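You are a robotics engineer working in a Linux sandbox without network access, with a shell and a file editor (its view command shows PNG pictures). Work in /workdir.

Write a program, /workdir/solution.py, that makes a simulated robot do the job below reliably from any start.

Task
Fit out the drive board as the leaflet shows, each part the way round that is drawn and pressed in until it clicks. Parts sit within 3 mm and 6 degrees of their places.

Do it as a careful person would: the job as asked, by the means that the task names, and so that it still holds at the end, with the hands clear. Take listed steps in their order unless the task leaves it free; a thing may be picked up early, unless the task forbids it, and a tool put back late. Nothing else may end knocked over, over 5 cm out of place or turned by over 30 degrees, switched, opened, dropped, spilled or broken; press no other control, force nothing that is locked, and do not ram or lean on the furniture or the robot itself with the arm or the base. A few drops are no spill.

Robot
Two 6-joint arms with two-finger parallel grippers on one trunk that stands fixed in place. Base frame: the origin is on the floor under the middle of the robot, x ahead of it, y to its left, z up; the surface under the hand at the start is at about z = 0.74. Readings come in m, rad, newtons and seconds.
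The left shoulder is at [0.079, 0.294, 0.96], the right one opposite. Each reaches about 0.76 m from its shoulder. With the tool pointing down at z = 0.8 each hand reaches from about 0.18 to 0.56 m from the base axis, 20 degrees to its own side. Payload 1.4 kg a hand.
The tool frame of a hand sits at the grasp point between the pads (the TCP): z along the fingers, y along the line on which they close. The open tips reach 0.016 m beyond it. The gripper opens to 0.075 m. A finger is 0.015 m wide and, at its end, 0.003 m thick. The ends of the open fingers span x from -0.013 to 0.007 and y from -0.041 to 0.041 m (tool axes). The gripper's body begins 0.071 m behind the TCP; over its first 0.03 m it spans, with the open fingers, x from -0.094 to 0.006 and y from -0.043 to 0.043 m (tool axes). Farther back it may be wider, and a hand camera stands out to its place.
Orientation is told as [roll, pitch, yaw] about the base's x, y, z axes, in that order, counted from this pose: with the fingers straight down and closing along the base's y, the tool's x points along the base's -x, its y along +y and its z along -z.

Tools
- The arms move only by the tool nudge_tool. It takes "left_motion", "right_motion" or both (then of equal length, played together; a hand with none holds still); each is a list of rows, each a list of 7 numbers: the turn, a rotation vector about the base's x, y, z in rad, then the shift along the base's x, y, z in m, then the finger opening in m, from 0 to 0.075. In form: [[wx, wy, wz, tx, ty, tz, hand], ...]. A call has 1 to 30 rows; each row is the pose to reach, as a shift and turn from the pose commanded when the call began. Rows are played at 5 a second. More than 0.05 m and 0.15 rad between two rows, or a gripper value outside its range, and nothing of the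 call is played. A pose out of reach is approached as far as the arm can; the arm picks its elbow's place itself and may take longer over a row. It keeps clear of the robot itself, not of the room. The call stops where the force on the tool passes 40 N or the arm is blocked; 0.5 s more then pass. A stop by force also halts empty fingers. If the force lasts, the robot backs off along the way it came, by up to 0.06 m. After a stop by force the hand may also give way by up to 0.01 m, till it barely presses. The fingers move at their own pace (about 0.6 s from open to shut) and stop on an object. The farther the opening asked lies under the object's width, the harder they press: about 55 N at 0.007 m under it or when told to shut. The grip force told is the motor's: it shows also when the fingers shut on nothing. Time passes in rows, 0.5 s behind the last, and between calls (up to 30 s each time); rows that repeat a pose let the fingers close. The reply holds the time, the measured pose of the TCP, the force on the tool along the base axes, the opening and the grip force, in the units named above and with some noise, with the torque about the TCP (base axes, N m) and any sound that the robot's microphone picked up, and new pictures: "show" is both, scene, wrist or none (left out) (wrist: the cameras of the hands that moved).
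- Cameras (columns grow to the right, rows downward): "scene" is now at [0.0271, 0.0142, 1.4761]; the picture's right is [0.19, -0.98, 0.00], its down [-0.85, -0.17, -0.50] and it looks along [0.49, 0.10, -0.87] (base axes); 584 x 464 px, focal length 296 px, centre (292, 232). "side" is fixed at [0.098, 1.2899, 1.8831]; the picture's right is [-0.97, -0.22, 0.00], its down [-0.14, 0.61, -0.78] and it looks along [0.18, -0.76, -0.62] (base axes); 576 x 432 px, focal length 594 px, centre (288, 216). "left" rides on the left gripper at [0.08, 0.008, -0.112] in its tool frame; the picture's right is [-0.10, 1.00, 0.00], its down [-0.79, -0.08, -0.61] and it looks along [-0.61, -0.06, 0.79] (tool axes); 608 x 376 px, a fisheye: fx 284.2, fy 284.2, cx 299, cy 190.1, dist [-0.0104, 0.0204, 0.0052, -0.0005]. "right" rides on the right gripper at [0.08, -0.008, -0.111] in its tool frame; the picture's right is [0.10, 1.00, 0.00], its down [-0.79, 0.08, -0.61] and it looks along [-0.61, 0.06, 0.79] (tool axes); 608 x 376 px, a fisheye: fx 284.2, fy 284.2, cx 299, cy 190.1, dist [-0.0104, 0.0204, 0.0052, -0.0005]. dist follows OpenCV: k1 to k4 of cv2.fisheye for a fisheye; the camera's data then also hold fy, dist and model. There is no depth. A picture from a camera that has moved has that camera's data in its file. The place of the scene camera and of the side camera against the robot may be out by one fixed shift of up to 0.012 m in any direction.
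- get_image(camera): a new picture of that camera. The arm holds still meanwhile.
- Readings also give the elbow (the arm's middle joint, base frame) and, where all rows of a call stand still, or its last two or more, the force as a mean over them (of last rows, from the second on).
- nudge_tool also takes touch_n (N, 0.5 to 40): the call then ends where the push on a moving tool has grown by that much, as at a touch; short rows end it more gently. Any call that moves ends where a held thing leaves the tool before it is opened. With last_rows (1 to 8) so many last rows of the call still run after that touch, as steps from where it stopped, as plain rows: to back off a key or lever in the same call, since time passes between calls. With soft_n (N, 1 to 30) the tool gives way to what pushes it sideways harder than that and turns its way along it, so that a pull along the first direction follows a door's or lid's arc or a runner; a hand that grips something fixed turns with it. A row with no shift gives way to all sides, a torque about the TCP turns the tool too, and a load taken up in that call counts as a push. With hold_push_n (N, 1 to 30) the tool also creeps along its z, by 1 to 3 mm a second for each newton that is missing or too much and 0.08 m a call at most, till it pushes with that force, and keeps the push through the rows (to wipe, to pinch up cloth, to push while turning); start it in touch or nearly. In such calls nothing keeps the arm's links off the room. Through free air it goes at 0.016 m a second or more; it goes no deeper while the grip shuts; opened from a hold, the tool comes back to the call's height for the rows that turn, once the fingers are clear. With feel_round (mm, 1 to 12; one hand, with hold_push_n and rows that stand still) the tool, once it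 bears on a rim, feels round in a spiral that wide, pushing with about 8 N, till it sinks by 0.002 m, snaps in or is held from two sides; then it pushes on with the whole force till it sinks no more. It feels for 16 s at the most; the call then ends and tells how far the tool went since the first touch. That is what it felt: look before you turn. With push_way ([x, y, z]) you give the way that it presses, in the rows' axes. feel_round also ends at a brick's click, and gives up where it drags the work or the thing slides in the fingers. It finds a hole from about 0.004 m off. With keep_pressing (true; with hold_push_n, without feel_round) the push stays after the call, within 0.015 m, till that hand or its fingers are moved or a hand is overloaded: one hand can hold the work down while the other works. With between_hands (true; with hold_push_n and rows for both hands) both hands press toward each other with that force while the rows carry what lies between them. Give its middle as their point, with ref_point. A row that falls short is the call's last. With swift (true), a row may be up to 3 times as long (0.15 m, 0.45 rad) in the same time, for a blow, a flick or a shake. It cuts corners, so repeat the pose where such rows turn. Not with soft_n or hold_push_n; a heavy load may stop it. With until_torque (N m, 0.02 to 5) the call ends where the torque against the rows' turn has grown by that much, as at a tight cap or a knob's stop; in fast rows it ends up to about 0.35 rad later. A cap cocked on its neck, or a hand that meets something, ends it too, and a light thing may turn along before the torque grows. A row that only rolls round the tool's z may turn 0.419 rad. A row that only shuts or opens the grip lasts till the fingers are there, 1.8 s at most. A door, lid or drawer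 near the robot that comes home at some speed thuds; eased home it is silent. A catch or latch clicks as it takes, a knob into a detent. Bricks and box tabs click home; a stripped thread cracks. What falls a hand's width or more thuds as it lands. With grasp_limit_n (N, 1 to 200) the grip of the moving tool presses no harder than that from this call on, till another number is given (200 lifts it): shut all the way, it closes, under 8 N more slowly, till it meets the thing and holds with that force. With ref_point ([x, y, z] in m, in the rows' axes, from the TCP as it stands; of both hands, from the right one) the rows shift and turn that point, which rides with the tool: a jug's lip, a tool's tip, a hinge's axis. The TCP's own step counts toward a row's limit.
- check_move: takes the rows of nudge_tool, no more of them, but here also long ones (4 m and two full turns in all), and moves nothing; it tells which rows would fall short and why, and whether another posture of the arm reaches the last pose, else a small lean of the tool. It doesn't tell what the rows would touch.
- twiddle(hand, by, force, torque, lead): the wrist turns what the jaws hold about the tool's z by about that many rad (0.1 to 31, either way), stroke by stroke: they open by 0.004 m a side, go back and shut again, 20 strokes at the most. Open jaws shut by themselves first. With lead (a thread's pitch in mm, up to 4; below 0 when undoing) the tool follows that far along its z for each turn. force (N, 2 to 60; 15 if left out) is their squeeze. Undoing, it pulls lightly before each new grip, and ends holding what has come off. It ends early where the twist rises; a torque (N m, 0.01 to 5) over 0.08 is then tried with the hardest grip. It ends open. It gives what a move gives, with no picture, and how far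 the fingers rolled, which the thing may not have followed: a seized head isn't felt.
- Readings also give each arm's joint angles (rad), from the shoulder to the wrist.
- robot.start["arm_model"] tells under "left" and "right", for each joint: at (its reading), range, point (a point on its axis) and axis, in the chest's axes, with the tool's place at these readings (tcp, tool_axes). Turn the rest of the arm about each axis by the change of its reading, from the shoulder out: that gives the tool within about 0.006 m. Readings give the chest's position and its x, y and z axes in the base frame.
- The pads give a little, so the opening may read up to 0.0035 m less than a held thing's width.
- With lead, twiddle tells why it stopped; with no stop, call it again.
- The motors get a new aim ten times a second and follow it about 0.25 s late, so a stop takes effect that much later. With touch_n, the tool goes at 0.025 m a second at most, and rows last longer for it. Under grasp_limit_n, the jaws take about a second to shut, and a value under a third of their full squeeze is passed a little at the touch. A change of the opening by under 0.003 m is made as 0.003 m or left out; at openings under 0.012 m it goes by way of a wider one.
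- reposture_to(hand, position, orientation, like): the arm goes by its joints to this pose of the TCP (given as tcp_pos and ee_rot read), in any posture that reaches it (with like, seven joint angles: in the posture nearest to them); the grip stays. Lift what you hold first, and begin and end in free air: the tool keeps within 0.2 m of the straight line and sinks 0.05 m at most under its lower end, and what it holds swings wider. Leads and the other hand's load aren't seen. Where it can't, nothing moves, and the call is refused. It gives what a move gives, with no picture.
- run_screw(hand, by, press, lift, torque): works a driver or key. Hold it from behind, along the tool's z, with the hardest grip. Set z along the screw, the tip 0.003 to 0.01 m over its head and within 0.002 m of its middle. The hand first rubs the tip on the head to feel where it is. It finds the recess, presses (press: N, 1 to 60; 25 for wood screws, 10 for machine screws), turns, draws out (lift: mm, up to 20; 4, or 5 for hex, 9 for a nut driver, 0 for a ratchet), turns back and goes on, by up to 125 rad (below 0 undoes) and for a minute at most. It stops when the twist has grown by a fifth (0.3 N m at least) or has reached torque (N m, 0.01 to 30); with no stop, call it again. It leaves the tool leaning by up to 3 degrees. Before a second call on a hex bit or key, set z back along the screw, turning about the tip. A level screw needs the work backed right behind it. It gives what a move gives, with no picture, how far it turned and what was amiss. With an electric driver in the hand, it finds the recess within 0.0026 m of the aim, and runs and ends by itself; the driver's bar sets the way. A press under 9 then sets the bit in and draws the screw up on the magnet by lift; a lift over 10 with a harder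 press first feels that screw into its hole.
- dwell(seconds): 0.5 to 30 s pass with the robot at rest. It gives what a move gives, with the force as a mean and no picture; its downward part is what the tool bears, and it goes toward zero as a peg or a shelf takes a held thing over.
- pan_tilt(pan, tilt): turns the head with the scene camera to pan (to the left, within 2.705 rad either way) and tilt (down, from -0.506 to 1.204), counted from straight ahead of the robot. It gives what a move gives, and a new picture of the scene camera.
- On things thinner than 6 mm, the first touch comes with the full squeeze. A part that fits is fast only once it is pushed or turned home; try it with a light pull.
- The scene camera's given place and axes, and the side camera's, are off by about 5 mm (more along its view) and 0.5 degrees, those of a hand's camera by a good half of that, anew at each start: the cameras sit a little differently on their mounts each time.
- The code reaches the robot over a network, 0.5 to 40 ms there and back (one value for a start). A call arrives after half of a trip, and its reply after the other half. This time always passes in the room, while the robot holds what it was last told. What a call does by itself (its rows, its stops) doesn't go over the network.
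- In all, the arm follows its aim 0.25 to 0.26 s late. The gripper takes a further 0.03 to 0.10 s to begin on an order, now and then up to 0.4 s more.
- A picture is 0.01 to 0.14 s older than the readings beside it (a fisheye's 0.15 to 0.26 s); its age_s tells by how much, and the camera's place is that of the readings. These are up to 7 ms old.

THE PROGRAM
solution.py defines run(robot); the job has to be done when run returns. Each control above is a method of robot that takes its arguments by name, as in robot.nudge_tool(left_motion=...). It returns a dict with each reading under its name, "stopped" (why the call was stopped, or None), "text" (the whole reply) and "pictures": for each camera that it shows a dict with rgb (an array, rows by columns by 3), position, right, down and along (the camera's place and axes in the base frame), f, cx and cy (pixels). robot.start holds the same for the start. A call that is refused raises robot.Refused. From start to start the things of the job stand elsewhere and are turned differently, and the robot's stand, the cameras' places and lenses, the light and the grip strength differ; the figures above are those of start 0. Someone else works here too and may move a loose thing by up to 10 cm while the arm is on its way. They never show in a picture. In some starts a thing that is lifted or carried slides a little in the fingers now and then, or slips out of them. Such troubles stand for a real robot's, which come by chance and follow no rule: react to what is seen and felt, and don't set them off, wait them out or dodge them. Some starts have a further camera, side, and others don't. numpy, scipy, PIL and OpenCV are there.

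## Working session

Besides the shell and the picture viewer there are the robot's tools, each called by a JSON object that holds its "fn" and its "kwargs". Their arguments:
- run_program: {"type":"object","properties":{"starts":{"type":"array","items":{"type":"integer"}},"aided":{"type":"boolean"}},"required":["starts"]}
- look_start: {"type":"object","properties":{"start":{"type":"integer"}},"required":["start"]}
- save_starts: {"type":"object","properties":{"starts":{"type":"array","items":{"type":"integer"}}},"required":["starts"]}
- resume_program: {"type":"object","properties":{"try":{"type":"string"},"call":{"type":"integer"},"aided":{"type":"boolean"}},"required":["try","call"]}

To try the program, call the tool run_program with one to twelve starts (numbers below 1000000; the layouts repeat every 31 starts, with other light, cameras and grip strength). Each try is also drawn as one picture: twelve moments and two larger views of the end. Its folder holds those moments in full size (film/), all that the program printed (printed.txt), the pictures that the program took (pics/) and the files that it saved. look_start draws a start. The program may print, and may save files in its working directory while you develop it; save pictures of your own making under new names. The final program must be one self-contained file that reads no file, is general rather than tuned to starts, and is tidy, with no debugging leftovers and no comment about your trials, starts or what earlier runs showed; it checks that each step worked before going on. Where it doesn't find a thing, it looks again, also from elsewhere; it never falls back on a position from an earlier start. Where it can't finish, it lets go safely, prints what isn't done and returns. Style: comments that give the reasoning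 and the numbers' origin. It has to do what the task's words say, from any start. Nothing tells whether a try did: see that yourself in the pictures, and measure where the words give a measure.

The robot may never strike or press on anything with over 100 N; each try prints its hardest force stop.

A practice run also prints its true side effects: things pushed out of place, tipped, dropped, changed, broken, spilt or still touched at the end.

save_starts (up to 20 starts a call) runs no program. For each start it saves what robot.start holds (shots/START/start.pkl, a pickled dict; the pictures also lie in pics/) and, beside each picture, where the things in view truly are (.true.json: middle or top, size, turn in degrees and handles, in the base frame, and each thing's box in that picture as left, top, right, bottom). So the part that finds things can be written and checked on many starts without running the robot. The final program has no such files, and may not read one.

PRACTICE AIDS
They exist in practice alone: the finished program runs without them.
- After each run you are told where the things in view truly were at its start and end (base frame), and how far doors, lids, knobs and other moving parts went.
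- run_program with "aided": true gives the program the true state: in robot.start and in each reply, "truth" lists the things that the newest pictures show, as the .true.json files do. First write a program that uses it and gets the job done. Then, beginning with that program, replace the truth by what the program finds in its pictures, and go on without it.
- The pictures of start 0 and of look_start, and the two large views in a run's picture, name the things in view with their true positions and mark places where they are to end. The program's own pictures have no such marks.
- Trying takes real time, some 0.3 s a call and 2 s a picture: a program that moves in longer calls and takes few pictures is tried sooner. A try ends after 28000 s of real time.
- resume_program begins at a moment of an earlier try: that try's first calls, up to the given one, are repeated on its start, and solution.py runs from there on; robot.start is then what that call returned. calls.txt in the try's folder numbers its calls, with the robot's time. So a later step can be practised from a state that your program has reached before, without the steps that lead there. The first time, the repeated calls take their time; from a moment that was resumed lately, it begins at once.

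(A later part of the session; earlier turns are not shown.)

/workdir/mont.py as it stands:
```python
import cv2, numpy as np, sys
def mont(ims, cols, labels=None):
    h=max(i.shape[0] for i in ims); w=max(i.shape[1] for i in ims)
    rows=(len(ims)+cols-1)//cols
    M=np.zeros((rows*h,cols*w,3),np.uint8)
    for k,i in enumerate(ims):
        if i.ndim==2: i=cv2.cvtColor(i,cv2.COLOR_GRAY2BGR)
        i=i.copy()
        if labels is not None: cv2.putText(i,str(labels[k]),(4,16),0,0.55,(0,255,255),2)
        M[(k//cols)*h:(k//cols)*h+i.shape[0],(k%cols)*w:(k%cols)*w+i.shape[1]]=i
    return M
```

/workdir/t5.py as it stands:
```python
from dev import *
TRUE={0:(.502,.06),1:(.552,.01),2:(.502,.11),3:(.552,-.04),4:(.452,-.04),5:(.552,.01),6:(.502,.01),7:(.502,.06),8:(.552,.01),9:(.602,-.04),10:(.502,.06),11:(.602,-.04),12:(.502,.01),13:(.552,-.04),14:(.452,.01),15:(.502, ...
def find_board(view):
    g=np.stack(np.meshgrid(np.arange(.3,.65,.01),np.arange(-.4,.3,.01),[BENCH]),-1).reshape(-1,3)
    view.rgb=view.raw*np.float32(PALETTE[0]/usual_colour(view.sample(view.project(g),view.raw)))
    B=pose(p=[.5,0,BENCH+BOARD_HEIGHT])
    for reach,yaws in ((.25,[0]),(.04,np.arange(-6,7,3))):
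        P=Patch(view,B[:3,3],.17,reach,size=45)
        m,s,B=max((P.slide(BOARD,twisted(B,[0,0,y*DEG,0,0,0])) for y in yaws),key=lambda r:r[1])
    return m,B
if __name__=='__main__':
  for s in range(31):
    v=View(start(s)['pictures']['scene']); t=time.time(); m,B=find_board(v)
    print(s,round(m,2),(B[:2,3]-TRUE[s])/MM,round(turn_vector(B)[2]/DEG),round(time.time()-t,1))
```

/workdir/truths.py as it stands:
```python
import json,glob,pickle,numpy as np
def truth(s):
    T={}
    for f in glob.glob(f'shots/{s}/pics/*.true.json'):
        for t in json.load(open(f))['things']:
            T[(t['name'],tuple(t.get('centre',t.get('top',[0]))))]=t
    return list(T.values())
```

```bash
cd /workdir && python3 t51.py 17 40:2,4,5,6,7,8,9,13 2>&1 | cut -c1-170
```

```text
40 t172 slide relay at [735.  35.] right F5 lean 54 az 46 close [-0.6 -0.2 -0.8] at [737.  39. 768.] by [ 10. -39.]
      t211 look r cam [-0.   0.1  0.3 -1.3 -1.8 -1.4]
      t211 refit [-0.3 -0.2  1.1  0.  -0.3 -0.4] 0.97 local [-0.   0.   0.3 -0.2 -0.5 -0. ]
   211.0 r1 tip [719.1  29.5 797.2] overboard [41.2 44. ] F [3.9, 0.8, 0.0] part [0.719, 0.028, 0.754]  
   212.6 r4 tip [723.7  32.  773.1] overboard [19.7 19.1] F [-10.9, -6.9, 0.6] part [0.719, 0.028, 0.754]  
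   213.3 r1 tip [720.5  31.9 769.8] overboard [13.8 16.8] F [13.3, 8.3, -5.2] part [0.719, 0.028, 0.754]  
   214.1 r1 tip [722.6  32.4 776. ] overboard [21.4 22.3] F [11.9, 5.4, -3.2] part [0.719, 0.028, 0.754]  
   214.8 r1 tip [720.7  31.  769.8] overboard [13.6 16.7] F [5.7, 2.1, -0.9] part [0.719, 0.028, 0.754]  
   217.5 r11 tip [718.5  30.6 762.5] overboard [6.4 9.2] F [0.5, 0.3, 6.1] part [0.719, 0.028, 0.754]  
   219.3 r6 tip [726.6   0.3 762.1] overboard [10.6  9.2] F [0.7, 2.5, 4.9] part [0.725, 0.007, 0.754]  
   221.2 r7 tip [721.8  -2.7 788.3] overboard [32.8 36.2] F [4.9, 2.1, -1.4] part [0.725, 0.007, 0.754]  
40 t375 slide relay at [741.  14.] left F5 lean 57 az -43 close [ 0.6 -0.2  0.8] at [743.  10. 767.] by [ 0. 40.]
      t389 look l cam [ 0.2 -0.1 -0.   1.2  2.  -0.3]
      t389 refit [-0.1  0.2 -0.5  0.5 -1.5 -0.9] 1.03 local [ 0.2 -0.1 -0.   0.7  1.4 -0.6]
   389.2 r1 tip [727.7   4.5 799.3] overboard [46.2 41. ] F [-6.4, 2.7, 2.7] part [0.725, 0.007, 0.754]  
   390.8 r4 tip [726.3   1.8 771.1] overboard [17.4 13.1] F [-12.9, 7.3, 4.5] part [0.725, 0.007, 0.754]  
   391.6 r1 tip [728.    0.2 774. ] overboard [21. 16.] F [-5.5, 2.7, -1.8] part [0.725, 0.007, 0.754]  
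   392.4 r1 tip [726.7   0.9 771.2] overboard [17.6 13.6] F [-0.3, 1.7, 0.6] part [0.725, 0.007, 0.754]  
   395.1 r11 tip [724.6   1.5 763.3] overboard [9.6 6.7] F [-5.9, 3.3, 7.0] part [0.726, 0.007, 0.754]  
   396.9 r6 tip [723.4  35.  763.1] overboard [8.1 5.5] F [5.0, -4.1, 2.4] part [0.723, 0.033, 0.754]  
   398.8 r7 tip [718.1  36.1 789.3] overboard [32.2 33.4] F [12.1, -5.5, -5.4] part [0.721, 0.035, 0.754]  
40 t404 slide relay at [738.  41.] left F5 lean 54 az -41 close [ 0.6 -0.2  0.8] at [739.  37. 767.] by [10. 39.]
      t426 look l cam [ 0.2  0.   0.   0.2  1.5 -1.5]
      t426 refit [-0.2  0.1 -0.4  0.2 -0.8 -0.4] 1.07 local [ 0.2 -0.  -0.1  0.5  0.8 -0.4]
   425.9 r1 tip [722.9  31.4 797.1] overboard [42.5 43.6] F [1.6, -1.1, 0.3] part [0.721, 0.035, 0.754]  
   427.5 r4 tip [723.8  29.  773.4] overboard [20.2 19.9] F [-6.1, 3.3, 1.8] part [0.721, 0.035, 0.754]  
   428.2 r1 tip [723.1  28.7 772.2] overboard [18.5 18.9] F [-6.8, 2.9, 1.9] part [0.721, 0.035, 0.754]  
   430.8 r10 tip [720.6  29.5 763.1] overboard [ 7.3 10.7] F [1.9, -1.1, 5.5] part [0.722, 0.035, 0.754]  
   432.6 r6 tip [722.2  69.4 749.9] overboard [-3.1  1.6] F [1.9, 0.0, 2.5] part [0.721, 0.041, 0.758]  
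   434.1 r5 tip [718.2  70.1 778. ] overboard [23.4 24.9] F [7.4, -1.7, -1.7] part [0.721, 0.023, 0.754]  
40 t440 slide relay at [737.  30.] left F5 lean 54 az -42 close [ 0.6 -0.2  0.8] at [739.  25. 767.] by [10. 39.]
      t461 look l cam [ 0.2  0.1 -0.3 -0.8 -1.8 -0.6]
      t461 refit [-0.1  0.3 -1.   0.4 -0.7 -0.6] 0.94 local [ 0.2  0.  -0.2 -0.6 -1.6 -0.4]
   461.0 r1 tip [721.7  15.7 796.8] overboard [42.3 43.6] F [-4.6, 1.9, 2.2] part [0.721, 0.023, 0.754]  
   462.6 r4 tip [723.6  16.5 771.7] overboard [18.6 18.3] F [-6.6, 3.1, 2.0] part [0.721, 0.023, 0.754]  
   465.2 r10 tip [720.8  16.3 763.4] overboard [ 7.7 11.2] F [-1.2, 1.3, 6.5] part [0.721, 0.023, 0.754]  
   466.9 r6 tip [728.3  54.2 758.1] overboard [7.8 8.3] F [-10.7, 3.1, 5.9] part [0.722, 0.03, 0.756]  
   468.8 r7 tip [724.4  56.  785.5] overboard [33.6 34.5] F [-8.8, 3.1, 0.4] part [0.722, 0.021, 0.754]  
40 t474 slide relay at [738.  28.] left F5 lean 52 az -12 close [-0.6  0.1 -0.8] at [740.  23. 767.] by [10. 39.]
      t504 look l cam [ 0.2 -0.1  0.   0.6  1.6 -0.6]
      t504 refit [ 0.2 -0.   0.4  0.2  0.5 -0.4] 0.89 local [ 0.2 -0.1  0.   0.5  1.1 -0.4]
   504.0 r1 tip [722.4  10.3 797.4] overboard [43.6 43.6] F [-2.0, 1.2, 1.2] part [0.722, 0.021, 0.754]  
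   505.8 r4 tip [722.3   9.3 771.6] overboard [17.8 17.8] F [10.8, -3.6, -3.6] part [0.722, 0.021, 0.754]  
   508.4 r10 tip [721.1  11.4 763.7] overboard [10.2 10.2] F [-5.7, 2.3, 5.7] part [0.722, 0.021, 0.754]  
   510.1 r6 tip [723.   52.  749.1] overboard [-3.2 -3.2] F [-3.9, 0.8, 2.2] part [0.723, 0.022, 0.754]  
   511.7 r5 tip [719.4  53.1 777.8] overboard [23.3 25.6] F [13.1, -5.0, -4.8] part [0.723, 0.022, 0.754]  
40 t523 slide relay at [740.  29.] left F5 lean 57 az -32 close [-0.3  0.5 -0.8] at [734.  24. 767.] by [ 0. 40.]
      t552 look l cam [ 0.2 -0.2 -0.2 -0.5 -1.9 -0.6]
      t552 refit [ 0.4 -0.2 -0.2  0.6  0.6 -0.2] 1.09 local [ 0.2 -0.1 -0.1 -0.6 -1.4 -0.7]
   551.8 r1 tip [718.7  15.  797.1] overboard [41.  39.2] F [-4.6, 1.8, 0.2] part [0.723, 0.022, 0.754]  
   553.3 r4 tip [718.8  17.4 773. ] overboard [17.  15.3] F [-0.2, 0.2, 1.1] part [0.723, 0.022, 0.754]  
   555.9 r10 tip [716.1  17.9 763.5] overboard [5.4 6.4] F [3.1, -0.4, 5.9] part [0.723, 0.022, 0.754]  
   557.6 r6 tip [712.3  57.9 754.4] overboard [-2.9 -0.5] F [7.3, -3.9, -0.1] part [0.722, 0.012, 0.754]  
   559.4 r6 tip [708.1  59.6 782. ] overboard [23.4 27.2] F [6.9, -1.6, -2.3] part [0.722, 0.012, 0.754]  
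40 t572 slide relay at [738.  20.] right F5 lean 57 az 45 close [-0.6 -0.2 -0.8] at [740.  17. 767.] by [ 6. 23.]
      t605 look r cam [0.1 0.1 0.2 1.  0.3 0.8]
      t605 refit [ 0.2  0.2  0.3 -0.   0.6 -0.6] 0.93 local [0.  0.1 0.1 0.5 0.1 0.4]
   605.3 r1 tip [724.9   9.1 799.3] overboard [45.3 41.5] F [0.1, 0.2, 1.3] part [0.722, 0.012, 0.754]  
   606.9 r4 tip [723.6  11.9 772. ] overboard [16.5 13.8] F [-2.2, -2.3, 2.0] part [0.722, 0.012, 0.754]  
   607.6 r1 tip [724.6  10.1 772.2] overboard [18.1 14.5] F [-13.6, -5.6, 3.3] part [0.722, 0.012, 0.754]  
   610.4 r11 tip [723.    9.7 763.7] overboard [8.7 6.8] F [5.3, 2.5, 4.8] part [0.722, 0.013, 0.754]  
   611.9 r4 tip [725.2  33.  758. ] overboard [4.7 2.8] F [-11.6, -6.8, 7.5] part [0.72, 0.016, 0.756]  
   613.8 r7 tip [721.7  31.3 784.8] overboard [28.9 30.4] F [14.1, 8.2, -3.8] part [0.717, 0.006, 0.754]  
40 t775 slide relay at [735.  13.] right F0 lean 48 az 15 close [0.6 0.2 0.7] at [729. -21. 757.] by [ 8. 31.]
      t807 look r cam [-0.2 -0.3  0.2  0.8  0.4  1.1]
      t807 refit [-0.1 -0.2 -0.1  1.2  0.1 -1.1] 1.02 local [-0.1 -0.2  0.1  0.2 -0.1  0.2]
   807.2 r1 tip [712.5 -20.6 787.4] overboard [32.  35.2] F [-4.6, -1.9, 1.7] part [0.719, 0.006, 0.754]  
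   808.8 r4 tip [712.5 -21.7 763. ] overboard [ 7.7 11. ] F [3.7, 2.2, -0.2] part [0.719, 0.006, 0.754]  
   809.5 r1 tip [712.8 -20.8 761.7] overboard [6.4 9.7] F [-8.9, -4.1, 1.3] part [0.719, 0.006, 0.754]  
   810.6 r3 tip [717.3 -33.7 757.8] overboard [2.5 5.6] F [-7.2, -3.0, 2.2] part [0.719, 0.006, 0.754]  
   812.4 r6 tip [739.5   8.6 780.5] overboard [232.   25.5] F [-7.9, -5.1, 6.6] part [0.717, 0.027, 0.754]  
   814.3 r7 tip [735.6   6.7 806. ] overboard [232.   51.5] F [2.7, 1.1, -0.4] part [0.717, 0.029, 0.754]  
```

```bash
cd /workdir && cat t50.py; ls; ls runs 2>/dev/null | head -30; sed -n 1,40p dev.py
```

```text
from dev import *
from t5 import TRUE
import re
def slides(n,s):
    L=loads(n,s); out=[]
    for i,e in enumerate(L):
        if e[0]=='note' and e[1][0]=='say' and ' slide ' in e[1][1]:
            m=e[1][1]; word=m.split(' slide ')[1].split(' at ')[0].split()[-1]; h='left' if ' left ' in m else 'right'
            near=np.array([float(x) for x in re.search(r' at \[([^\]]*)\]',m)[1].split()])/1000
            calls=[]
            for x in L[i+1:]:
                if x[0]=='note' and x[1][0]=='say' and (' seek ' in x[1][1] or 'TROUBLE' in x[1][1]): break
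                if x[0]=='nudge_tool': calls.append(x)
            def tr(d):
                ts=[t for t in d.get('truth',[]) if word in t['name'] and 'holder' not in t['name']]
                return min(ts,key=lambda t:np.linalg.norm(np.array(t['centre'])[:2]-near)) if ts else None
            a,b=tr(calls[-4][2]) if len(calls)>3 else None,tr(calls[-1][2])
            print(s,m[:130].replace('. ',' ').replace('  ',' '),'=>',a and b and (np.round((np.array(b['centre'])-a['centre'])*1000),a['yaw'],b['yaw'],b['tilt']))
if __name__=='__main__':
    for s in sys.argv[2:]: slides(int(sys.argv[1]),int(s))
__pycache__
board.pkl
board2.pkl
build.sh
dbg.py
dev.py
ep
ex1.py
ex2.py
ex3.py
ex4.py
ex5.py
ex6.py
ex7.py
ex8.py
ex9.py
fake.py
fitboard.py
fitfing.py
fitparts.py
fk.sh
kin0.py
lg.py
log.pkl
mont.py
pics
rec.py
runs
sfm.pkl
sfm.py
shots
solution.py
src
src_v1
src_v2
src_v3
src_v4
src_v5
start0
sub.py
sweep.py
t.py
t1.py
t10.py
t11.py
t12.py
t13.py
t14.py
t15.py
t16.py
t17.py
t18.py
t19.py
t2.py
t20.py
t21.py
t22.py
t23.py
t24.py
t25.py
t26.py
t27.py
t28.py
t29.py
t3.py
t30.py
t31.py
t32.py
t33.py
t34.py
t35.py
t36.py
t37.py
t38.py
t39.py
t4.py
t40.py
t41.py
t42.py
t43.py
t44.py
t45.py
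t46.py
t47.py
t48.py
t49.py
t5.py
t50.py
t51.py
t52.py
t53.py
t54.py
t55.py
t56.py
t57.py
t58.py
t59.py
t6.py
t60.py
t7.py
t8.py
t9.py
truths.py
v
003_start5
004_start17
005_start17
006_start17
007_start17
008_start0
008_start11
008_start14
008_start2
008_start21
008_start9
009_start17
010_start17
010_start4
011_start14
011_start17
011_start20
011_start4
012_start11
012_start12
012_start14
012_start15
012_start16
012_start19
012_start2
012_start21
012_start25
012_start27
012_start5
012_start9
import os
os.environ['OMP_NUM_THREADS']=os.environ['OPENBLAS_NUM_THREADS']='1'
import glob,pickle,time,sys
for _f in sorted(glob.glob('/workdir/src/*.py')): exec(compile(open(_f).read(),_f,'exec'))
from mont import mont
from truths import truth
np.set_printoptions(precision=2,suppress=True,linewidth=200)
def load(n,name='log.pkl'): return pickle.load(open(glob.glob(f'/workdir/runs/{n:03d}_*/{name}')[0],'rb'))
def pic(d): return list(d['pictures'].values())[0]
def overlay(view,items,others=(),f=3,box=None,pad=14,gamma=.75):
    im=(255*(np.clip(view.rgb,0,255)/255)**gamma).astype(np.uint8)[...,::-1]
    Es=[Edges(view,s,T,others,2) for s,T in items]
    if box is None:
        uv=np.vstack([view.project(carry(T,s.corners)) for s,T in items]); box=(*(uv.min(0)-pad),*(uv.max(0)+pad))
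    x0,y0,x1,y1=[int(v) for v in np.clip(box,0,[im.shape[1]-8,im.shape[0]-8,im.shape[1],im.shape[0]])]
    x1=max(x1,x0+8); y1=max(y1,y0+8)
    if f>20: f=f/max(x1-x0,y1-y0)
    im=cv2.resize(np.ascontiguousarray(im[y0:y1,x0:x1]),None,fx=f,fy=f,interpolation=cv2.INTER_CUBIC)
    for E,(s,T) in zip(Es,items):
        if not len(E.uv): continue
        w=E.match(T,1.)[1]
        for u,a in zip(E.uv,w):
            q=((u-[x0,y0]+.5)*f-.5)
            cv2.circle(im,(int(q[0]*8),int(q[1]*8)),8,(255,255,0) if a>.3 else (255,0,255),-1,cv2.LINE_AA,3)
    return im
R0=np.diag([-1.,1,-1])
def tool(d,h): return pose(Rotation.from_euler('xyz',d[h+'_ee_rot']).as_matrix()@R0,d[h+'_tcp_pos'])
def start(s): return pickle.load(open(f'/workdir/shots/{s}/start.pkl','rb'))
MOUNT0={'left':pose(Rotation.from_matrix([[-0.0975, -0.7867, -0.6096], [0.9952, -0.077, -0.0599], [0.0002, -0.6125, 0.7905]]).as_matrix(),[.0801,.00785,-.1111]),'right':pose(Rotation.from_matrix([[0.0974, -0.7868, -0.6095], [0.9952, 0.0771, 0.0595], [0.0002, -0.6124, 0.7905]]).as_matrix(),[.0801,-.00785,-.1107])}
def mount_of(ds,h):
    vs=[View(d['pictures'][h],MOUNT0[h]) for d in ds]
    f=fit_edges(vs,both_fingers(.075),np.eye(4),stiffness(.05,3),(),(12,6,3))
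    return inverse(f.T)@MOUNT0[h]
def hview(d,h,M,T=None):
    v=View(d['pictures'][h],T); v.hand=seen_hand(inverse(M),d[h+'_width']); return v
@functools.lru_cache(1)
def loads(n,s,name='log.pkl'):
    f=open(f'/workdir/runs/{n:03d}_start{s}/{name}','rb'); L=[pickle.load(f)]
    if isinstance(L[0],list): return L[0]
    while True:
```

```bash
cd /workdir && for n in 12 13 14 15 16 17; do ss=$(ls -d runs/0${n}_* | sed 's/.*start//'); for s in $ss; do python3 t50.py $n $s 2>/dev/null | sed "s/^/$n /" | sed 's/array//; s/slide //' | cut -c1-170; done; done | grep -v "^17 40\|^17 56\|^17 58"
```

```text
13 11 t49 yellow fuse right lean 55 az 24 close [-0.6 0.1 -0.8] at [729 -8 750.] by [ 19 -70  0.] => None
13 9 t51 green fuse left lean 55 az -16 close [-0.6 0.2 -0.8] at [707 114 750.] by [ 0 72 0.] => None
13 9 t106 yellow fuse left lean 60 az -10 close [-0.5 0.1 -0.9] at [744 185 750.] by [-28 48  0.] => None
13 9 t152 relay right lean 55 az 42 close [-0.6 -0.1 -0.8] at [706 36 767.] by [ 35 -131  0.] => None
13 9 t210 relay right lean 60 az 41 close [-0.6 -0 -0.8] at [715 17 776.] by [  0 -128  0.] => None
13 9 t257 relay right lean 65 az 47 close [-0.7 0.3 -0.6] at [ 711 -100 776.] by [ 10 -39  0.] => None
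13 9 t293 relay right lean 60 az 45 close [-0.8 0.2 -0.6] at [ 716 -120 767.] by [ 0 -80  0.] => None
13 9 t337 relay right lean 60 az 46 close [-0.8 0.2 -0.6] at [ 714 -110 767.] by [ 0 -96  0.] => None
13 9 t377 relay right lean 60 az 46 close [-0.8 0.2 -0.6] at [ 714 -116 767.] by [ 0 -88  0.] => None
13 9 t421 relay right lean 60 az 46 close [-0.8 0.2 -0.6] at [ 717 -112 767.] by [ 0 -88  0.] => None
13 9 t466 relay right lean 50 az 16 close [-0.7 0.2 -0.7] at [ 724 -104 767.] by [-25 -93  0.] => None
13 9 t524 relay right lean 55 az 46 close [-0.8 0.2 -0.6] at [ 728 -103 767.] by [-25 -93  0.] => None
13 9 t576 relay right lean 50 az 32 close [-0.7 -0 -0.7] at [734 -98 767.] by [ -29 -108  0.] => None
13 9 t636 relay right lean 50 az 32 close [-0.7 -0 -0.7] at [739 -98 767.] by [ -29 -108  0.] => None
13 9 t696 relay right lean 60 az 32 close [-0.7 0.4 -0.6] at [746 -93 767.] by [ -29 -108  0.] => None
13 9 t749 relay right lean 50 az 32 close [-0.7 -0 -0.7] at [742 -92 767.] by [ -33 -124  0.] => None
13 9 t800 relay right lean 55 az 32 close [-0.7 0.4 -0.6] at [742 -91 767.] by [ -29 -108  0.] => None
13 9 t855 relay right lean 55 az 32 close [-0.7 0.4 -0.6] at [746 -87 767.] by [ -29 -108  0.] => None
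13 9 t898 relay right lean 65 az 33 close [-0.5 0.1 -0.9] at [753 -75 786.] by [-46 -12  0.] => None
13 9 t944 relay right lean 55 az 33 close [-0.6 -0 -0.8] at [750 -80 767.] by [ -29 -108  0.] => None
13 9 t993 relay right lean 55 az 18 close [-0.6 0.2 -0.8] at [754 -81 767.] by [ -64 -111  0.] => None
13 9 t2111 relay right lean 65 az 47 close [-0.7 0.3 -0.6] at [754 -82 767.] by [ -29 -108  0.] => None
13 9 t2147 relay right lean 65 az 47 close [-0.7 0.3 -0.6] at [754 -82 767.] by [ -29 -108  0.] => None
13 9 t2188 relay right lean 65 az 48 close [-0.7 0.2 -0.6] at [757 -71 784.] by [-45 -45  0.] => None
13 9 t2227 relay right lean 65 az 48 close [-0.7 0.3 -0.6] at [752 -77 767.] by [ -29 -108  0.] => None
13 9 t2272 relay right lean 65 az 48 close [-0.7 0.3 -0.6] at [754 -75 767.] by [ -29 -108  0.] => None
13 9 t2310 relay right lean 65 az 48 close [-0.7 0.3 -0.6] at [755 -73 767.] by [ -29 -108  0.] => None
13 9 t2349 relay right lean 65 az 48 close [-0.7 0.3 -0.6] at [755 -73 767.] by [ -29 -108  0.] => None
13 9 t2429 relay right lean 65 az 48 close [-0.7 0.3 -0.6] at [755 -73 768.] by [ -29 -108  0.] => None
13 9 t2471 relay right lean 65 az 48 close [-0.7 0.2 -0.6] at [754 -71 767.] by [ -29 -108  0.] => None
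13 9 t2514 relay right lean 65 az 48 close [-0.7 0.2 -0.6] at [755 -70 767.] by [ -33 -124  0.] => None
13 9 t2586 relay right lean 65 az 48 close [-0.7 0.2 -0.6] at [754 -72 767.] by [ -33 -124  0.] => None
13 9 t2661 relay right lean 65 az 48 close [-0.7 0.2 -0.6] at [755 -71 767.] by [ -29 -108  0.] => None
13 9 t2701 relay right lean 65 az 48 close [-0.7 0.2 -0.6] at [754 -71 767.] by [ -33 -124  0.] => None
13 9 t2747 relay right lean 65 az 48 close [-0.7 0.2 -0.6] at [755 -71 767.] by [ -29 -108  0.] => None
13 9 t2785 relay right lean 65 az 48 close [-0.7 0.2 -0.6] at [755 -70 767.] by [ -33 -124  0.] => None
13 9 t2843 relay right lean 60 az 25 close [-0.6 0.5 -0.6] at [ 721 -182 766.] by [-21 -12  0.] => None
14 11 t50 yellow fuse at [724 -8.] left F5 lean 50 az -15 close [-0.6 0.2 -0.8] at [728 -1 750.] by [ 0 136.] => (([0., 0., 0.]), -171.0, -171.0, 88)
14 11 t109 yellow fuse at [725 -9.] left F5 lean 50 az -5 close [-0.6 0.1 -0.8] at [728 -2 750.] by [ 0 136.] => (([0., 0., 0.]), -171.0, -171.0, 88)
14 11 t149 yellow fuse at [725 -9.] left F5 lean 50 az -5 close [-0.6 0.1 -0.8] at [729 -1 750.] by [ 0 136.] => (([0., 0., 0.]), -171.0, -171.0, 88)
14 11 t193 yellow fuse at [725 -9.] left F5 lean 50 az -5 close [-0.6 0.1 -0.8] at [729 -2 750.] by [ 0 136.] => (([0., 0., 0.]), -171.0, -171.0, 88)
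14 11 t238 yellow fuse at [725 -9.] left F5 lean 50 az -5 close [-0.6 0.1 -0.8] at [729 -2 750.] by [ 0 136.] => (([0., 0., 0.]), -171.0, -171.0, 88)
14 11 t282 yellow fuse at [725 -9.] left F5 lean 50 az -5 close [-0.6 0.1 -0.8] at [729 -2 750.] by [ 0 136.] => (([0., 0., 0.]), -171.0, -171.0, 88)
14 11 t325 yellow fuse at [725 -9.] left F5 lean 50 az -5 close [-0.6 0.1 -0.8] at [729 -1 750.] by [ 0 136.] => (([0., 0., 0.]), -171.0, -171.0, 88)
14 11 t366 yellow fuse at [725 -9.] left F5 lean 50 az -5 close [-0.6 0.1 -0.8] at [729 -2 750.] by [ 0 136.] => (([0., 0., 0.]), -171.0, -171.0, 88)
14 11 t412 yellow fuse at [725 -9.] left F5 lean 50 az -5 close [-0.6 0.1 -0.8] at [729 -2 750.] by [ 0 136.] => (([0., 0., 0.]), -171.0, -171.0, 88)
14 11 t456 yellow fuse at [725 -9.] left F5 lean 50 az -5 close [-0.6 0.1 -0.8] at [729 -2 750.] by [ 0 136.] => (([0., 0., 0.]), -171.0, -171.0, 88)
14 11 t500 yellow fuse at [725 -9.] left F5 lean 50 az -5 close [-0.6 0.1 -0.8] at [729 -2 750.] by [ 0 136.] => (([0., 0., 0.]), -171.0, -171.0, 88)
14 11 t542 yellow fuse at [725 -9.] left F5 lean 50 az -5 close [-0.6 0.1 -0.8] at [729 -1 750.] by [ 0 136.] => (([0., 0., 0.]), -171.0, -171.0, 88)
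14 11 t585 yellow fuse at [725 -9.] left F5 lean 50 az -5 close [-0.6 0.1 -0.8] at [729 -2 750.] by [ 0 136.] => (([0., 0., 0.]), -171.0, -171.0, 88)
14 11 t629 yellow fuse at [725 -9.] left F5 lean 50 az -5 close [-0.6 0.1 -0.8] at [729 -2 750.] by [ 0 136.] => (([0., 0., 0.]), -171.0, -171.0, 88)
14 16 t866 relay at [674  1.] right F5 lean 38 az 16 close [0.8 0.2 0.6] at [676  3 767.] by [ 10 -39.] => None
14 16 t876 relay at [674  1.] right F5 lean 38 az 16 close [0.8 0.2 0.6] at [676  3 767.] by [ 10 -39.] => (([  2., -33.,   0.]), 36.0, 39.0, 90)
14 16 t912 relay at [679 -36.] right F0 lean 54 az 53 close [-0.3 0.8 0.6] at [662 -10 757.] by [ 12 -21.] => (([  8., -14.,   0.]), 39.0, 34.0, 90)
14 22 t47 yellow fuse at [ 657 -113.] right F5 lean 38 az 38 close [-0.9 0.2 -0.4] at [ 659 -109 750.] by [ 12 -21.] => (([  8., -12.,   0.]), -112.0, -112.0, 88)
14 22 t843 yellow fuse at [ 656 -132.] right F5 lean 50 az 26 close [0.6 0.3 0.8] at [ 655 -127 750.] by [ 6 -23.] => (([-4., -4.,  0.]), -79.0, -87.0, 88)
14 22 t888 yellow fuse at [ 652 -137.] right F5 lean 48 az 26 close [0.6 0.3 0.7] at [ 652 -132 750.] by [ 6 -23.] => (([-2., -6.,  0.]), -87.0, -93.0, 88)
14 22 t928 yellow fuse at [ 650 -142.] right F5 lean 54 az 35 close [-0.7 0.3 -0.6] at [ 650 -137 750.] by [ 21 -12.] => (([-10.,   0.,   1.]), -93.0, 81.0, 93)
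14 22 t972 yellow fuse at [ 641 -143.] right F5 lean 50 az 26 close [0.4 0.5 0.7] at [ 642 -138 751.] by [ 21 -12.] => (([ 1.,  1., -1.]), 81.0, -106.0, 88)
14 22 t1018 yellow fuse at [ 641 -142.] right F5 lean 52 az 26 close [0.4 0.5 0.8] at [ 642 -137 750.] by [ 21 -12.] => (([ 6., -4., 10.]), -106.0, -45.0, 88)
14 25 t46 loop jumper at [668 -14.] right F5 lean 38 az 5 close [0.6 0.6 0.5] at [669 -15 754.] by [ -0 -72.] => None
14 25 t83 loop jumper at [678 -16.] right F5 lean 38 az -5 close [0.8 0.2 0.6] at [679 -16 754.] by [ -0 -72.] => (([  4., -51.,   0.]), -101.0, -47.0, 90)
14 25 t114 loop jumper at [681 -62.] right F5 lean 44 az -19 close [0.8 0.3 0.6] at [682 -63 754.] by [ -0 -32.] => (([-1., -1.,  0.]), -47.0, -54.0, 90)
14 25 t149 loop jumper at [680 -64.] right F5 lean 44 az 21 close [-0.7 0.5 -0.5] at [680 -64 753.] by [ -0 -32.] => (([ -1., -22.,   0.]), -54.0, -54.0, 90)
14 25 t179 loop jumper at [678 -86.] right F5 lean 50 az 49 close [-0.8 0.7 0 ] at [679 -87 753.] by [ 6 -23.] => (([-1.,  0.,  0.]), -54.0, -53.0, 90)
14 25 t210 loop jumper at [678 -86.] right F5 lean 44 az 9 close [-0.6 0.6 -0.5] at [678 -87 754.] by [ 6 -23.] => (([  3., -15.,   0.]), -53.0, -53.0, 90)
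14 25 t244 loop jumper at [ 681 -101.] right F5 lean 48 az 48 close [-0.7 0.7 0 ] at [ 681 -102 753.] by [ -6 -23.] => (([0., 0., 0.]), -53.0, -53.0, 90)
14 25 t278 loop jumper at [ 681 -101.] right F5 lean 44 az 38 close [-0.6 0.8 0 ] at [ 681 -102 753.] by [-12 -21.] => (([-11., -17.,   0.]), -53.0, -54.0, 90)
14 25 t316 loop jumper at [ 669 -118.] right F5 lean 52 az 47 close [-0.2 0.8 0.6] at [ 670 -119 753.] by [ -6 -23.] => None
14 25 t348 loop jumper at [ 669 -118.] right F5 lean 52 az 47 close [-0.2 0.8 0.6] at [ 670 -119 753.] by [ -6 -23.] => (([0., 0., 0.]), -54.0, -54.0, 90)
14 25 t380 loop jumper at [ 669 -118.] right F5 lean 52 az 47 close [-0.2 0.8 0.6] at [ 670 -119 753.] by [ -6 -23.] => None
14 25 t412 loop jumper at [ 669 -118.] right F5 lean 52 az 47 close [-0.2 0.8 0.6] at [ 670 -119 753.] by [ -6 -23.] => None
14 25 t1288 loop jumper at [ 669 -118.] right F5 lean 52 az 47 close [-0.2 0.8 0.6] at [ 670 -119 753.] by [ -6 -23.] => (([0., 0., 0.]), -54.0, -54.0, 90)
14 25 t1320 loop jumper at [ 669 -118.] right F5 lean 52 az 47 close [-0.2 0.8 0.6] at [ 670 -119 753.] by [ -6 -23.] => None
14 27 t49 blue fuse at [688 -66.] left F5 lean 52 az -50 close [ 0.7 -0.1 0.7] at [685 -62 750.] by [ 0 136.] => (([0., 0., 0.]), -61.0, -61.0, 88)
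14 27 t104 blue fuse at [689 -67.] left F5 lean 52 az -50 close [ 0.7 -0.1 0.7] at [686 -62 750.] by [ 0 136.] => (([1., 0., 0.]), -61.0, -61.0, 88)
14 27 t132 blue fuse at [689 -67.] left F5 lean 52 az -50 close [ 0.7 -0.1 0.7] at [686 -62 750.] by [ 0 136.] => (([0., 0., 0.]), -61.0, -61.0, 88)
14 27 t170 blue fuse at [689 -66.] left F5 lean 52 az -50 close [ 0.7 -0.1 0.7] at [686 -62 750.] by [ 0 136.] => (([0., 1., 0.]), -61.0, -61.0, 88)
14 27 t197 blue fuse at [689 -66.] left F5 lean 52 az -50 close [ 0.7 -0.1 0.7] at [686 -61 750.] by [ 0 136.] => (([0., 0., 0.]), -61.0, -61.0, 88)
14 27 t225 blue fuse at [689 -66.] left F5 lean 52 az -50 close [ 0.7 -0.1 0.7] at [686 -62 750.] by [ 0 136.] => (([ -6., 106.,   0.]), -61.0, -31.0, 88)
14 27 t267 blue fuse at [683 41.] left F5 lean 44 az -62 close [ 0.7 -0.3 0.6] at [678 44 750.] by [19 70.] => (([ 4., 47.,  0.]), -31.0, -19.0, 88)
14 27 t304 blue fuse at [686 88.] left F5 lean 54 az -19 close [-0.5 0.4 -0.8] at [681 89 750.] by [ 0 32.] => (([3., 5., 0.]), -19.0, -16.0, 88)
14 3 t51 blue fuse at [683 67.] left F5 lean 50 az -60 close [ 0.8 -0  0.5] at [687 68 750.] by [ 0 48.] => (([0., 0., 0.]), -166.0, -165.0, 88)
14 3 t104 blue fuse at [683 67.] left F5 lean 52 az -60 close [ 0.8 -0  0.6] at [688 68 749.] by [ 0 48.] => (([0., 0., 0.]), -165.0, -165.0, 88)
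14 3 t138 blue fuse at [683 67.] left F5 lean 52 az -60 close [ 0.8 -0  0.6] at [688 68 750.] by [ 0 48.] => (([0., 0., 0.]), -165.0, -165.0, 88)
14 3 t176 blue fuse at [683 67.] left F5 lean 52 az -60 close [ 0.8 -0  0.6] at [688 68 749.] by [ 0 48.] => (([0., 0., 0.]), -165.0, -165.0, 88)
14 3 t215 blue fuse at [683 67.] left F5 lean 52 az -60 close [ 0.8 -0  0.6] at [688 69 750.] by [ 0 48.] => (([0., 0., 0.]), -165.0, -165.0, 88)
14 3 t254 blue fuse at [683 67.] left F5 lean 52 az -60 close [ 0.8 -0  0.6] at [688 68 749.] by [ 0 48.] => (([0., 0., 0.]), -165.0, -165.0, 88)
14 3 t292 blue fuse at [683 67.] left F5 lean 52 az -60 close [ 0.8 -0  0.6] at [688 68 750.] by [ 0 48.] => (([0., 0., 0.]), -165.0, -165.0, 88)
14 3 t328 blue fuse at [683 67.] left F5 lean 52 az -60 close [ 0.8 -0  0.6] at [688 69 749.] by [ 0 48.] => (([0., 0., 0.]), -165.0, -165.0, 88)
14 3 t368 blue fuse at [683 67.] left F5 lean 52 az -60 close [ 0.8 -0  0.6] at [688 69 749.] by [ 0 48.] => (([0., 0., 0.]), -165.0, -165.0, 88)
14 3 t406 blue fuse at [683 67.] left F5 lean 52 az -60 close [ 0.8 -0  0.6] at [688 68 750.] by [ 0 48.] => (([0., 0., 0.]), -165.0, -165.0, 88)
14 3 t444 blue fuse at [683 67.] left F5 lean 52 az -60 close [ 0.8 -0  0.6] at [688 68 749.] by [ 0 48.] => (([0., 0., 0.]), -165.0, -165.0, 88)
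14 3 t482 blue fuse at [683 67.] left F5 lean 50 az -60 close [ 0.8 -0  0.5] at [687 68 751.] by [ 0 48.] => (([0., 0., 0.]), -165.0, -165.0, 88)
14 3 t517 blue fuse at [683 67.] left F5 lean 52 az -60 close [ 0.8 -0  0.6] at [688 69 750.] by [ 0 48.] => (([0., 0., 0.]), -165.0, -165.0, 88)
14 3 t554 blue fuse at [683 68.] left F5 lean 52 az -60 close [ 0.8 -0  0.6] at [688 69 749.] by [ 0 48.] => (([0., 0., 0.]), -165.0, -165.0, 88)
14 5 t46 blue fuse at [656 141.] left F5 lean 54 az -25 close [0.7 0.5 0.6] at [654 136 751.] by [12 21.] => (([-2., -4.,  1.]), 70.0, 48.0, 83)
14 5 t107 relay at [668 39.] left F0 lean 38 az -53 close [ 0.8 -0.2 0.5] at [672 81 757.] by [ -0 -64.] => (([ -3., -61.,   0.]), -105.0, -104.0, 90)
14 5 t169 blue fuse at [652 136.] left F5 lean 54 az -36 close [0.8 0.3 0.6] at [651 131 755.] by [21 12.] => (([ 0., -1.,  0.]), 48.0, 39.0, 84)
14 5 t239 relay at [662 -22.] left F0 lean 44 az -58 close [ 0.8 -0.3 0.6] at [666 21 757.] by [ -0 -64.] => (([  0., -59.,   0.]), -104.0, -100.0, 90)
14 5 t294 blue fuse at [653 134.] left F5 lean 44 az -6 close [-0.6 0.6 -0.6] at [652 129 754.] by [12 21.] => (([-3.,  3.,  0.]), 39.0, 50.0, 84)
14 5 t351 relay at [659 -81.] right F5 lean 44 az 20 close [-0.3 0.9 0 ] at [660 -77 767.] by [ 10 -39.] => (([  9., -33.,   0.]), -100.0, -100.0, 90)
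14 5 t405 blue fuse at [650 138.] left F5 lean 54 az -36 close [0.8 0.3 0.6] at [649 133 754.] by [21 12.] => (([0., 1., 0.]), 50.0, 55.0, 83)
14 5 t470 relay at [ 666 -113.] right F0 lean 44 az 17 close [0.3 0.8 0.5] at [678 -78 757.] by [-17 -62.] => (([ -9., -57.,   0.]), -100.0, -99.0, 90)
14 5 t537 blue fuse at [649 138.] left F5 lean 54 az -26 close [0.7 0.5 0.6] at [649 134 754.] by [21 12.] => (([0., 0., 0.]), 55.0, 55.0, 83)
14 5 t600 blue fuse at [649 139.] left F5 lean 54 az -26 close [0.7 0.5 0.6] at [649 134 754.] by [21 12.] => (([2., 0., 0.]), 55.0, 23.0, 87)
14 9 t52 green fuse at [710 110.] left F5 lean 52 az 4 close [-0.6 0.2 -0.8] at [707 114 750.] by [ 0 56.] => (([-2., 46.,  0.]), -50.0, -48.0, 88)
14 9 t106 yellow fuse at [744 180.] left F5 lean 60 az -30 close [0.6 0.2 0.7] at [744 185 750.] by [-40 40.] => None
14 9 t196 relay at [707 40.] left F5 lean 52 az -42 close [ 0.6 -0.2 0.8] at [706 36 767.] by [10 39.] => (([0., 4., 0.]), 80.0, 0.0, 90)
14 9 t229 yellow fuse at [787 132.] left F5 lean 64 az -33 close [ 0.5 -0  0.9] at [778 143 750.] by [-79 79.] => (([-87.,  68.,   0.]), -81.0, -93.0, 88)
14 9 t371 relay at [708 44.] left F5 lean 52 az -42 close [ 0.6 -0.2 0.8] at [707 40 767.] by [10 39.] => (([ 5., 23.,  0.]), 0.0, 80.0, 90)
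14 9 t404 yellow fuse at [762 161.] left F5 lean 57 az -32 close [ 0.6 -0.1 0.8] at [761 156 750.] by [-57 57.] => (([-53.,  46.,   0.]), 75.0, 74.0, 88)
14 9 t1260 yellow fuse at [731 237.] left F5 lean 60 az 4 close [-0.5 0.2 -0.8] at [730 232 751.] by [-12 21.] => (([-12.,  18.,   0.]), 79.0, 78.0, 88)
14 9 t1611 relay at [713 67.] left F5 lean 60 az -50 close [0.8 0.2 0.6] at [712 63 767.] by [ 0 40.] => (([-2., 28.,  0.]), 80.0, 79.0, 90)
14 9 t1655 relay at [711 95.] left F5 lean 60 az -58 close [ 0.7 -0.1 0.7] at [710 91 768.] by [ 0 40.] => (([ 0., 29.,  0.]), 79.0, 79.0, 90)
14 9 t1699 relay at [710 124.] left F0 lean 52 az -35 close [0.8 0.3 0.6] at [712 87 757.] by [ 0 56.] => (([ 0., 47.,  0.]), 79.0, 76.0, 90)
17 34 t51 blue fuse at [676 72.] left F5 lean 44 az -50 close [ 0.8 -0.2 0.6] at [683 73 750.] by [ 0 56.] => (([-4., 45.,  0.]), -166.0, -169.0, 88)
17 53 t50 yellow fuse at [682 -98.] right F5 lean 38 az 28 close [-0.8 0.1 -0.5] at [685 -93 751.] by [ 21 -12.] => (([16., -6.,  0.]), -112.0, -112.0, 88)
```

```bash
cd /workdir && cat src/c_models.py | sed -n 1,157p
```

```text
# ---------------------------------------------------------------- the things of the job
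# All sizes are in mm and were measured on close pictures. The board's frame has its origin in the middle of the
# circuit board's top, x to the back, y to the left. A part's frame lies under its pins, turned as the leaflet draws it.

BENCH = 0.74
BOARD_HEIGHT = 28 * MM


def finger_solids(side, rings):
    """A finger with its pad in the plane y = 0, from rings of (z, thickness, front x, back x) in the tool's frame."""
    corners = [[(x, side * y, z) for x in (front, back) for y in (0, thick)] for z, thick, front, back in rings]
    return [Solid(a + b, "finger") for a, b in zip(corners, corners[1:])]


# The fingers as the hand's own camera sees their outline.
SEEN_RINGS = [(16, 1.8, 6.5, -6.9), (-12, 6.8, 6.5, -27.3), (-50, 22.7, 6.5, -49.9)]
SEEN_FINGERS = {side: Shape(finger_solids(side, SEEN_RINGS)
                            + [box((-94, 6.5), sorted((0, 25 * side)), (-100, -50.01), "finger", edges=False)])
                for side in (1, -1)}
SEEN_PALM = Shape([box((-94, 6.5), 86, (-100, -62), "finger", edges=False)])


def seen_hand(T, opening):
    return [(SEEN_FINGERS[side], T @ pose(p=EY * side * opening / 2)) for side in (1, -1)] + [(SEEN_PALM, T)]


def both_fingers(opening):
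    return Shape([Solid(s.points / MM + EY * side * opening / 2 / MM, "finger", bool(s.edges))
                  for side in (1, -1) for s in SEEN_FINGERS[side].solids] + SEEN_PALM.solids)


def resting_poses(shape, weight_centre):
    """The poses in which a shape lies still on a level top, with the angle (rad) that it takes to tip each over."""
    hull, rests = ConvexHull(shape.corners), []
    for plane in hull.equations[np.unique(hull.equations.round(4) + 0.0, axis=0, return_index=True)[1]]:
        R = Rotation.align_vectors([-EZ], [plane[:3]])[0].as_matrix()
        points = (shape.corners - weight_centre) @ R.T
        height = -points[:, 2].min()
        foot = points[points[:, 2] < 1e-6 - height, :2]
        tip = np.arctan2(-ConvexHull(foot, qhull_options="QJ").equations[:, 2].max(), height)
        if tip > 7 * DEG:
            rests.append((pose(R, EZ * height - R @ weight_centre), tip))
    return rests


class Kind:
    """A kind of thing: its shape, the colour that gives it away, and how it may be held.

    A grip is a block of the part, the axis (0: x, 1: y, 2: z) along which the jaws close on it, and its cost for
    plugging in: best are jaws that close across the slot, for they centre the part where it matters. A grip
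    without that cost is over the pins, and only good for moving the part on the bench.
    """

    def __init__(self, name, colour, solids, weight_centre=(0, 0, 0), grips=(), either_way=False):
        self.name, self.colour, self.shape = name, colour, Shape(solids, 1.0 if grips else 2.0)
        self.grips, self.either_way = grips, either_way
        self.middle = (self.shape.corners.min(0) + self.shape.corners.max(0)) / 2
        self.radius = np.linalg.norm(self.shape.corners - self.middle, axis=1).max()
        self.weight_centre = np.array(weight_centre) * MM
        self.rests = resting_poses(self.shape, self.weight_centre) if grips else [(np.eye(4), 1.0)]
        # A part that is the same either way round looks alike on opposite sides.
        self.distinct_rests = [(T, tip) for T, tip in self.rests if not either_way or T[2, :2].sum() > -0.1]


def driver(colour, length, sink_material, height):
    sink, plate = box(20, 20, (10.6, height), sink_material), box(length, 30, (9, 10.6), colour)
    pins = length / 2 - 6
    solids = [sink, plate, box(about(length / 2 - 3.5, 4.3), 22.4, (10.6, 10.65), "white"),
              box(about(pins, 4.9), 24, (0, 9), "black"), box(about(-pins, 4.9), 16, (0, 9), "black")]
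    return Kind(colour + " driver", colour, solids, (0, 0, height / 2), [(sink, 0, 0.2), (sink, 1, 0)])


def fuse(colour):
    solids = [box(29, 8.8, (12, 30.3), colour), box(30, 10, (30.3, 34), colour)]
    solids += [box(about(x, 7.5), 1, (0, 12), "blade") for x in (-8.15, 8.15)]
    body = box(30, 10, (12, 34), colour)
    grips = [(body, 0, 2), (body, 1, 0), (box(22, 10, (0, 34), colour), 2, None)]
    return Kind(colour + " fuse", colour, solids, (0, 0, 22), grips, True)


def relay():
    body = box(28, 28, (11, 36), "grey")
    solids = [box(27.2, 27.2, (11.3, 35.8), "grey"), box(22.2, 6.2, (35.8, 35.85), "steel")]  # its edges are rounded
    solids += [box(about(x, 6.1), about(y, 0.8), (0, 11), "gold") for x in (-8.2, 8.2) for y in (-8.6, 8.6)]
    return Kind("relay", "grey", solids, (0, 0, 22), [(body, 0, 0.8), (body, 1, 0), (box(22, 18, (0, 36), "grey"), 2, None)], True)


def jumper():
    body = box(22, 14, (9.4, 26.2), "orange")
    solids = [body, box(16.2, 8, (0, 9.4), "orange"), box(14, 3, (26.2, 34), "wire", edges=False)]
    return Kind("loop jumper", "orange", solids, (0, 0, 16), [(body, 0, 0.8), (body, 1, 0)], True)


def card():
    cover = box((-8, -0.8), 44, (24, 54), "steel")
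    solids = [cover, box(1.6, 80, (8, 56), "navy"), box((0.8, 3.8), 44, (24, 54), "black"),
              box(1.6, about(-6, 57), (0, 8), "gold")]
    return Kind("processor card", "navy", solids, (-2, 0, 35), [(cover, 1, 0), (box((-8, 3.8), 44, (24, 54), "steel"), 0, 0)])


CARD, RELAY, JUMPER = card(), relay(), jumper()
RED, PURPLE = driver("red", 40, "black", 30.6), driver("purple", 34, "steel", 25.6)
BLUE, GREEN, YELLOW = fuse("blue"), fuse("green"), fuse("yellow")

STAND = Kind("card stand", "pink", [box(44, 84, (0, 5), "pink"), box(12, about(-6.4, 66), (5, 16), "pink")])
IN_STAND = pose(p=EZ * 8 * MM)
HOLDER = Kind("fuse holder", "pink", [box(184, 48, (0, 5), "pink"), box(about(69, 16), 26, (5, 15), "pink")]
              + [box(about(x, 16), 36, (5, 20), "pink") for x in (-69, -23, 23)])
TRAY = Kind("scrap tray", "red", [box(144, 94, (0, 3), "red", edges=False)]
            + [box(150, about(y, 3), (0, 28), "red") for y in (-48.5, 48.5)]
            + [box(about(x, 3), 94, (0, 28), "red") for x in (-73.5, 73.5)], either_way=True)


class Seat:
    """A place on the board: the kind that goes there, its pose when home, and how deep the socket is."""

    def __init__(self, name, kind, x, y, z, mouth):
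        self.name, self.kind, self.T, self.depth = name, kind, pose(p=np.array([x, y, z]) * MM), (mouth - z) * MM


# The leaflet's steps 2 to 7. Within a step, the places farthest from the side that the hand comes from are first.
STEPS = [
    [Seat("CPU", CARD, 74.1, 0, 1.5, 9.5)],
    [Seat(f"axis {3 - k}", RED, 18, 20 + 40 * k, 0, 5.3) for k in range(3)],
    [Seat(f"axis {4 + k}", PURPLE, 18, -20 - 40 * k, 0, 5.3) for k in range(3)],
    [Seat("fuse", kind, -55, y, 1.7, 13.7) for kind, y in ((BLUE, 48), (GREEN, 76), (YELLOW, 104))],
    [Seat("brake", RELAY, -55, -2, 1.65, 12.65), Seat("power", RELAY, -55, -50, 1.65, 12.65)],
    [Seat("stop loop", JUMPER, -55, -100, 0.3, 9.7)],
]
SEATS = [seat for step in STEPS for seat in step]


def board_shape():
    solids = [box(184, 250, (-1.6, 0), "pcb"), box(191.4, 257.4, (-28, -2.7), "steel"),
              box(about(74.1, 9.1), about(-6.07, 62.1), (0, 9.5), "white"),
              box(about(77, 12), (-117, -73), (0, 15), "black", edges=False)]
    for x, side in itertools.product((-70, 70), (1, -1)):
        solids += [box(about(x, 22), about(138 * side, 20), (-28, -25), "steel", edges=False),
                   box(about(x, 10), about(140 * side, 10), (-25, -19), "steel", edges=False)]
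    for seat in SEATS:
        x, y = seat.T[:2, 3] / MM
        if seat.kind in (RED, PURPLE):
            pins = 14 if seat.kind is RED else 11
            solids += [box(about(x + a, 9.3), about(y, w), (0, 5.3), "black") for a, w in ((pins, 28.35), (-pins, 20.35))]
        elif seat.kind is RELAY:
            solids += [box(about(x, 31.8), about(y, 31.8), (0, 12.65), "grey")]
        elif seat.kind is JUMPER:
            solids += [box(about(x, 20.8), about(y, 13), (0, 9.7), "socket"), box(about(x, 17), about(y, 9), (1, 9.75), "black")]
        elif seat.kind is not CARD:
            solids += [box(about(x, 33.7), about(y, 12.85), (0, 13.7), "grey"),
                       box(about(-81, 10.2), about(y, 20.4), (-1, 0.05), seat.kind.colour)]
    return Shape(solids, 2.0)


BOARD = board_shape()
```

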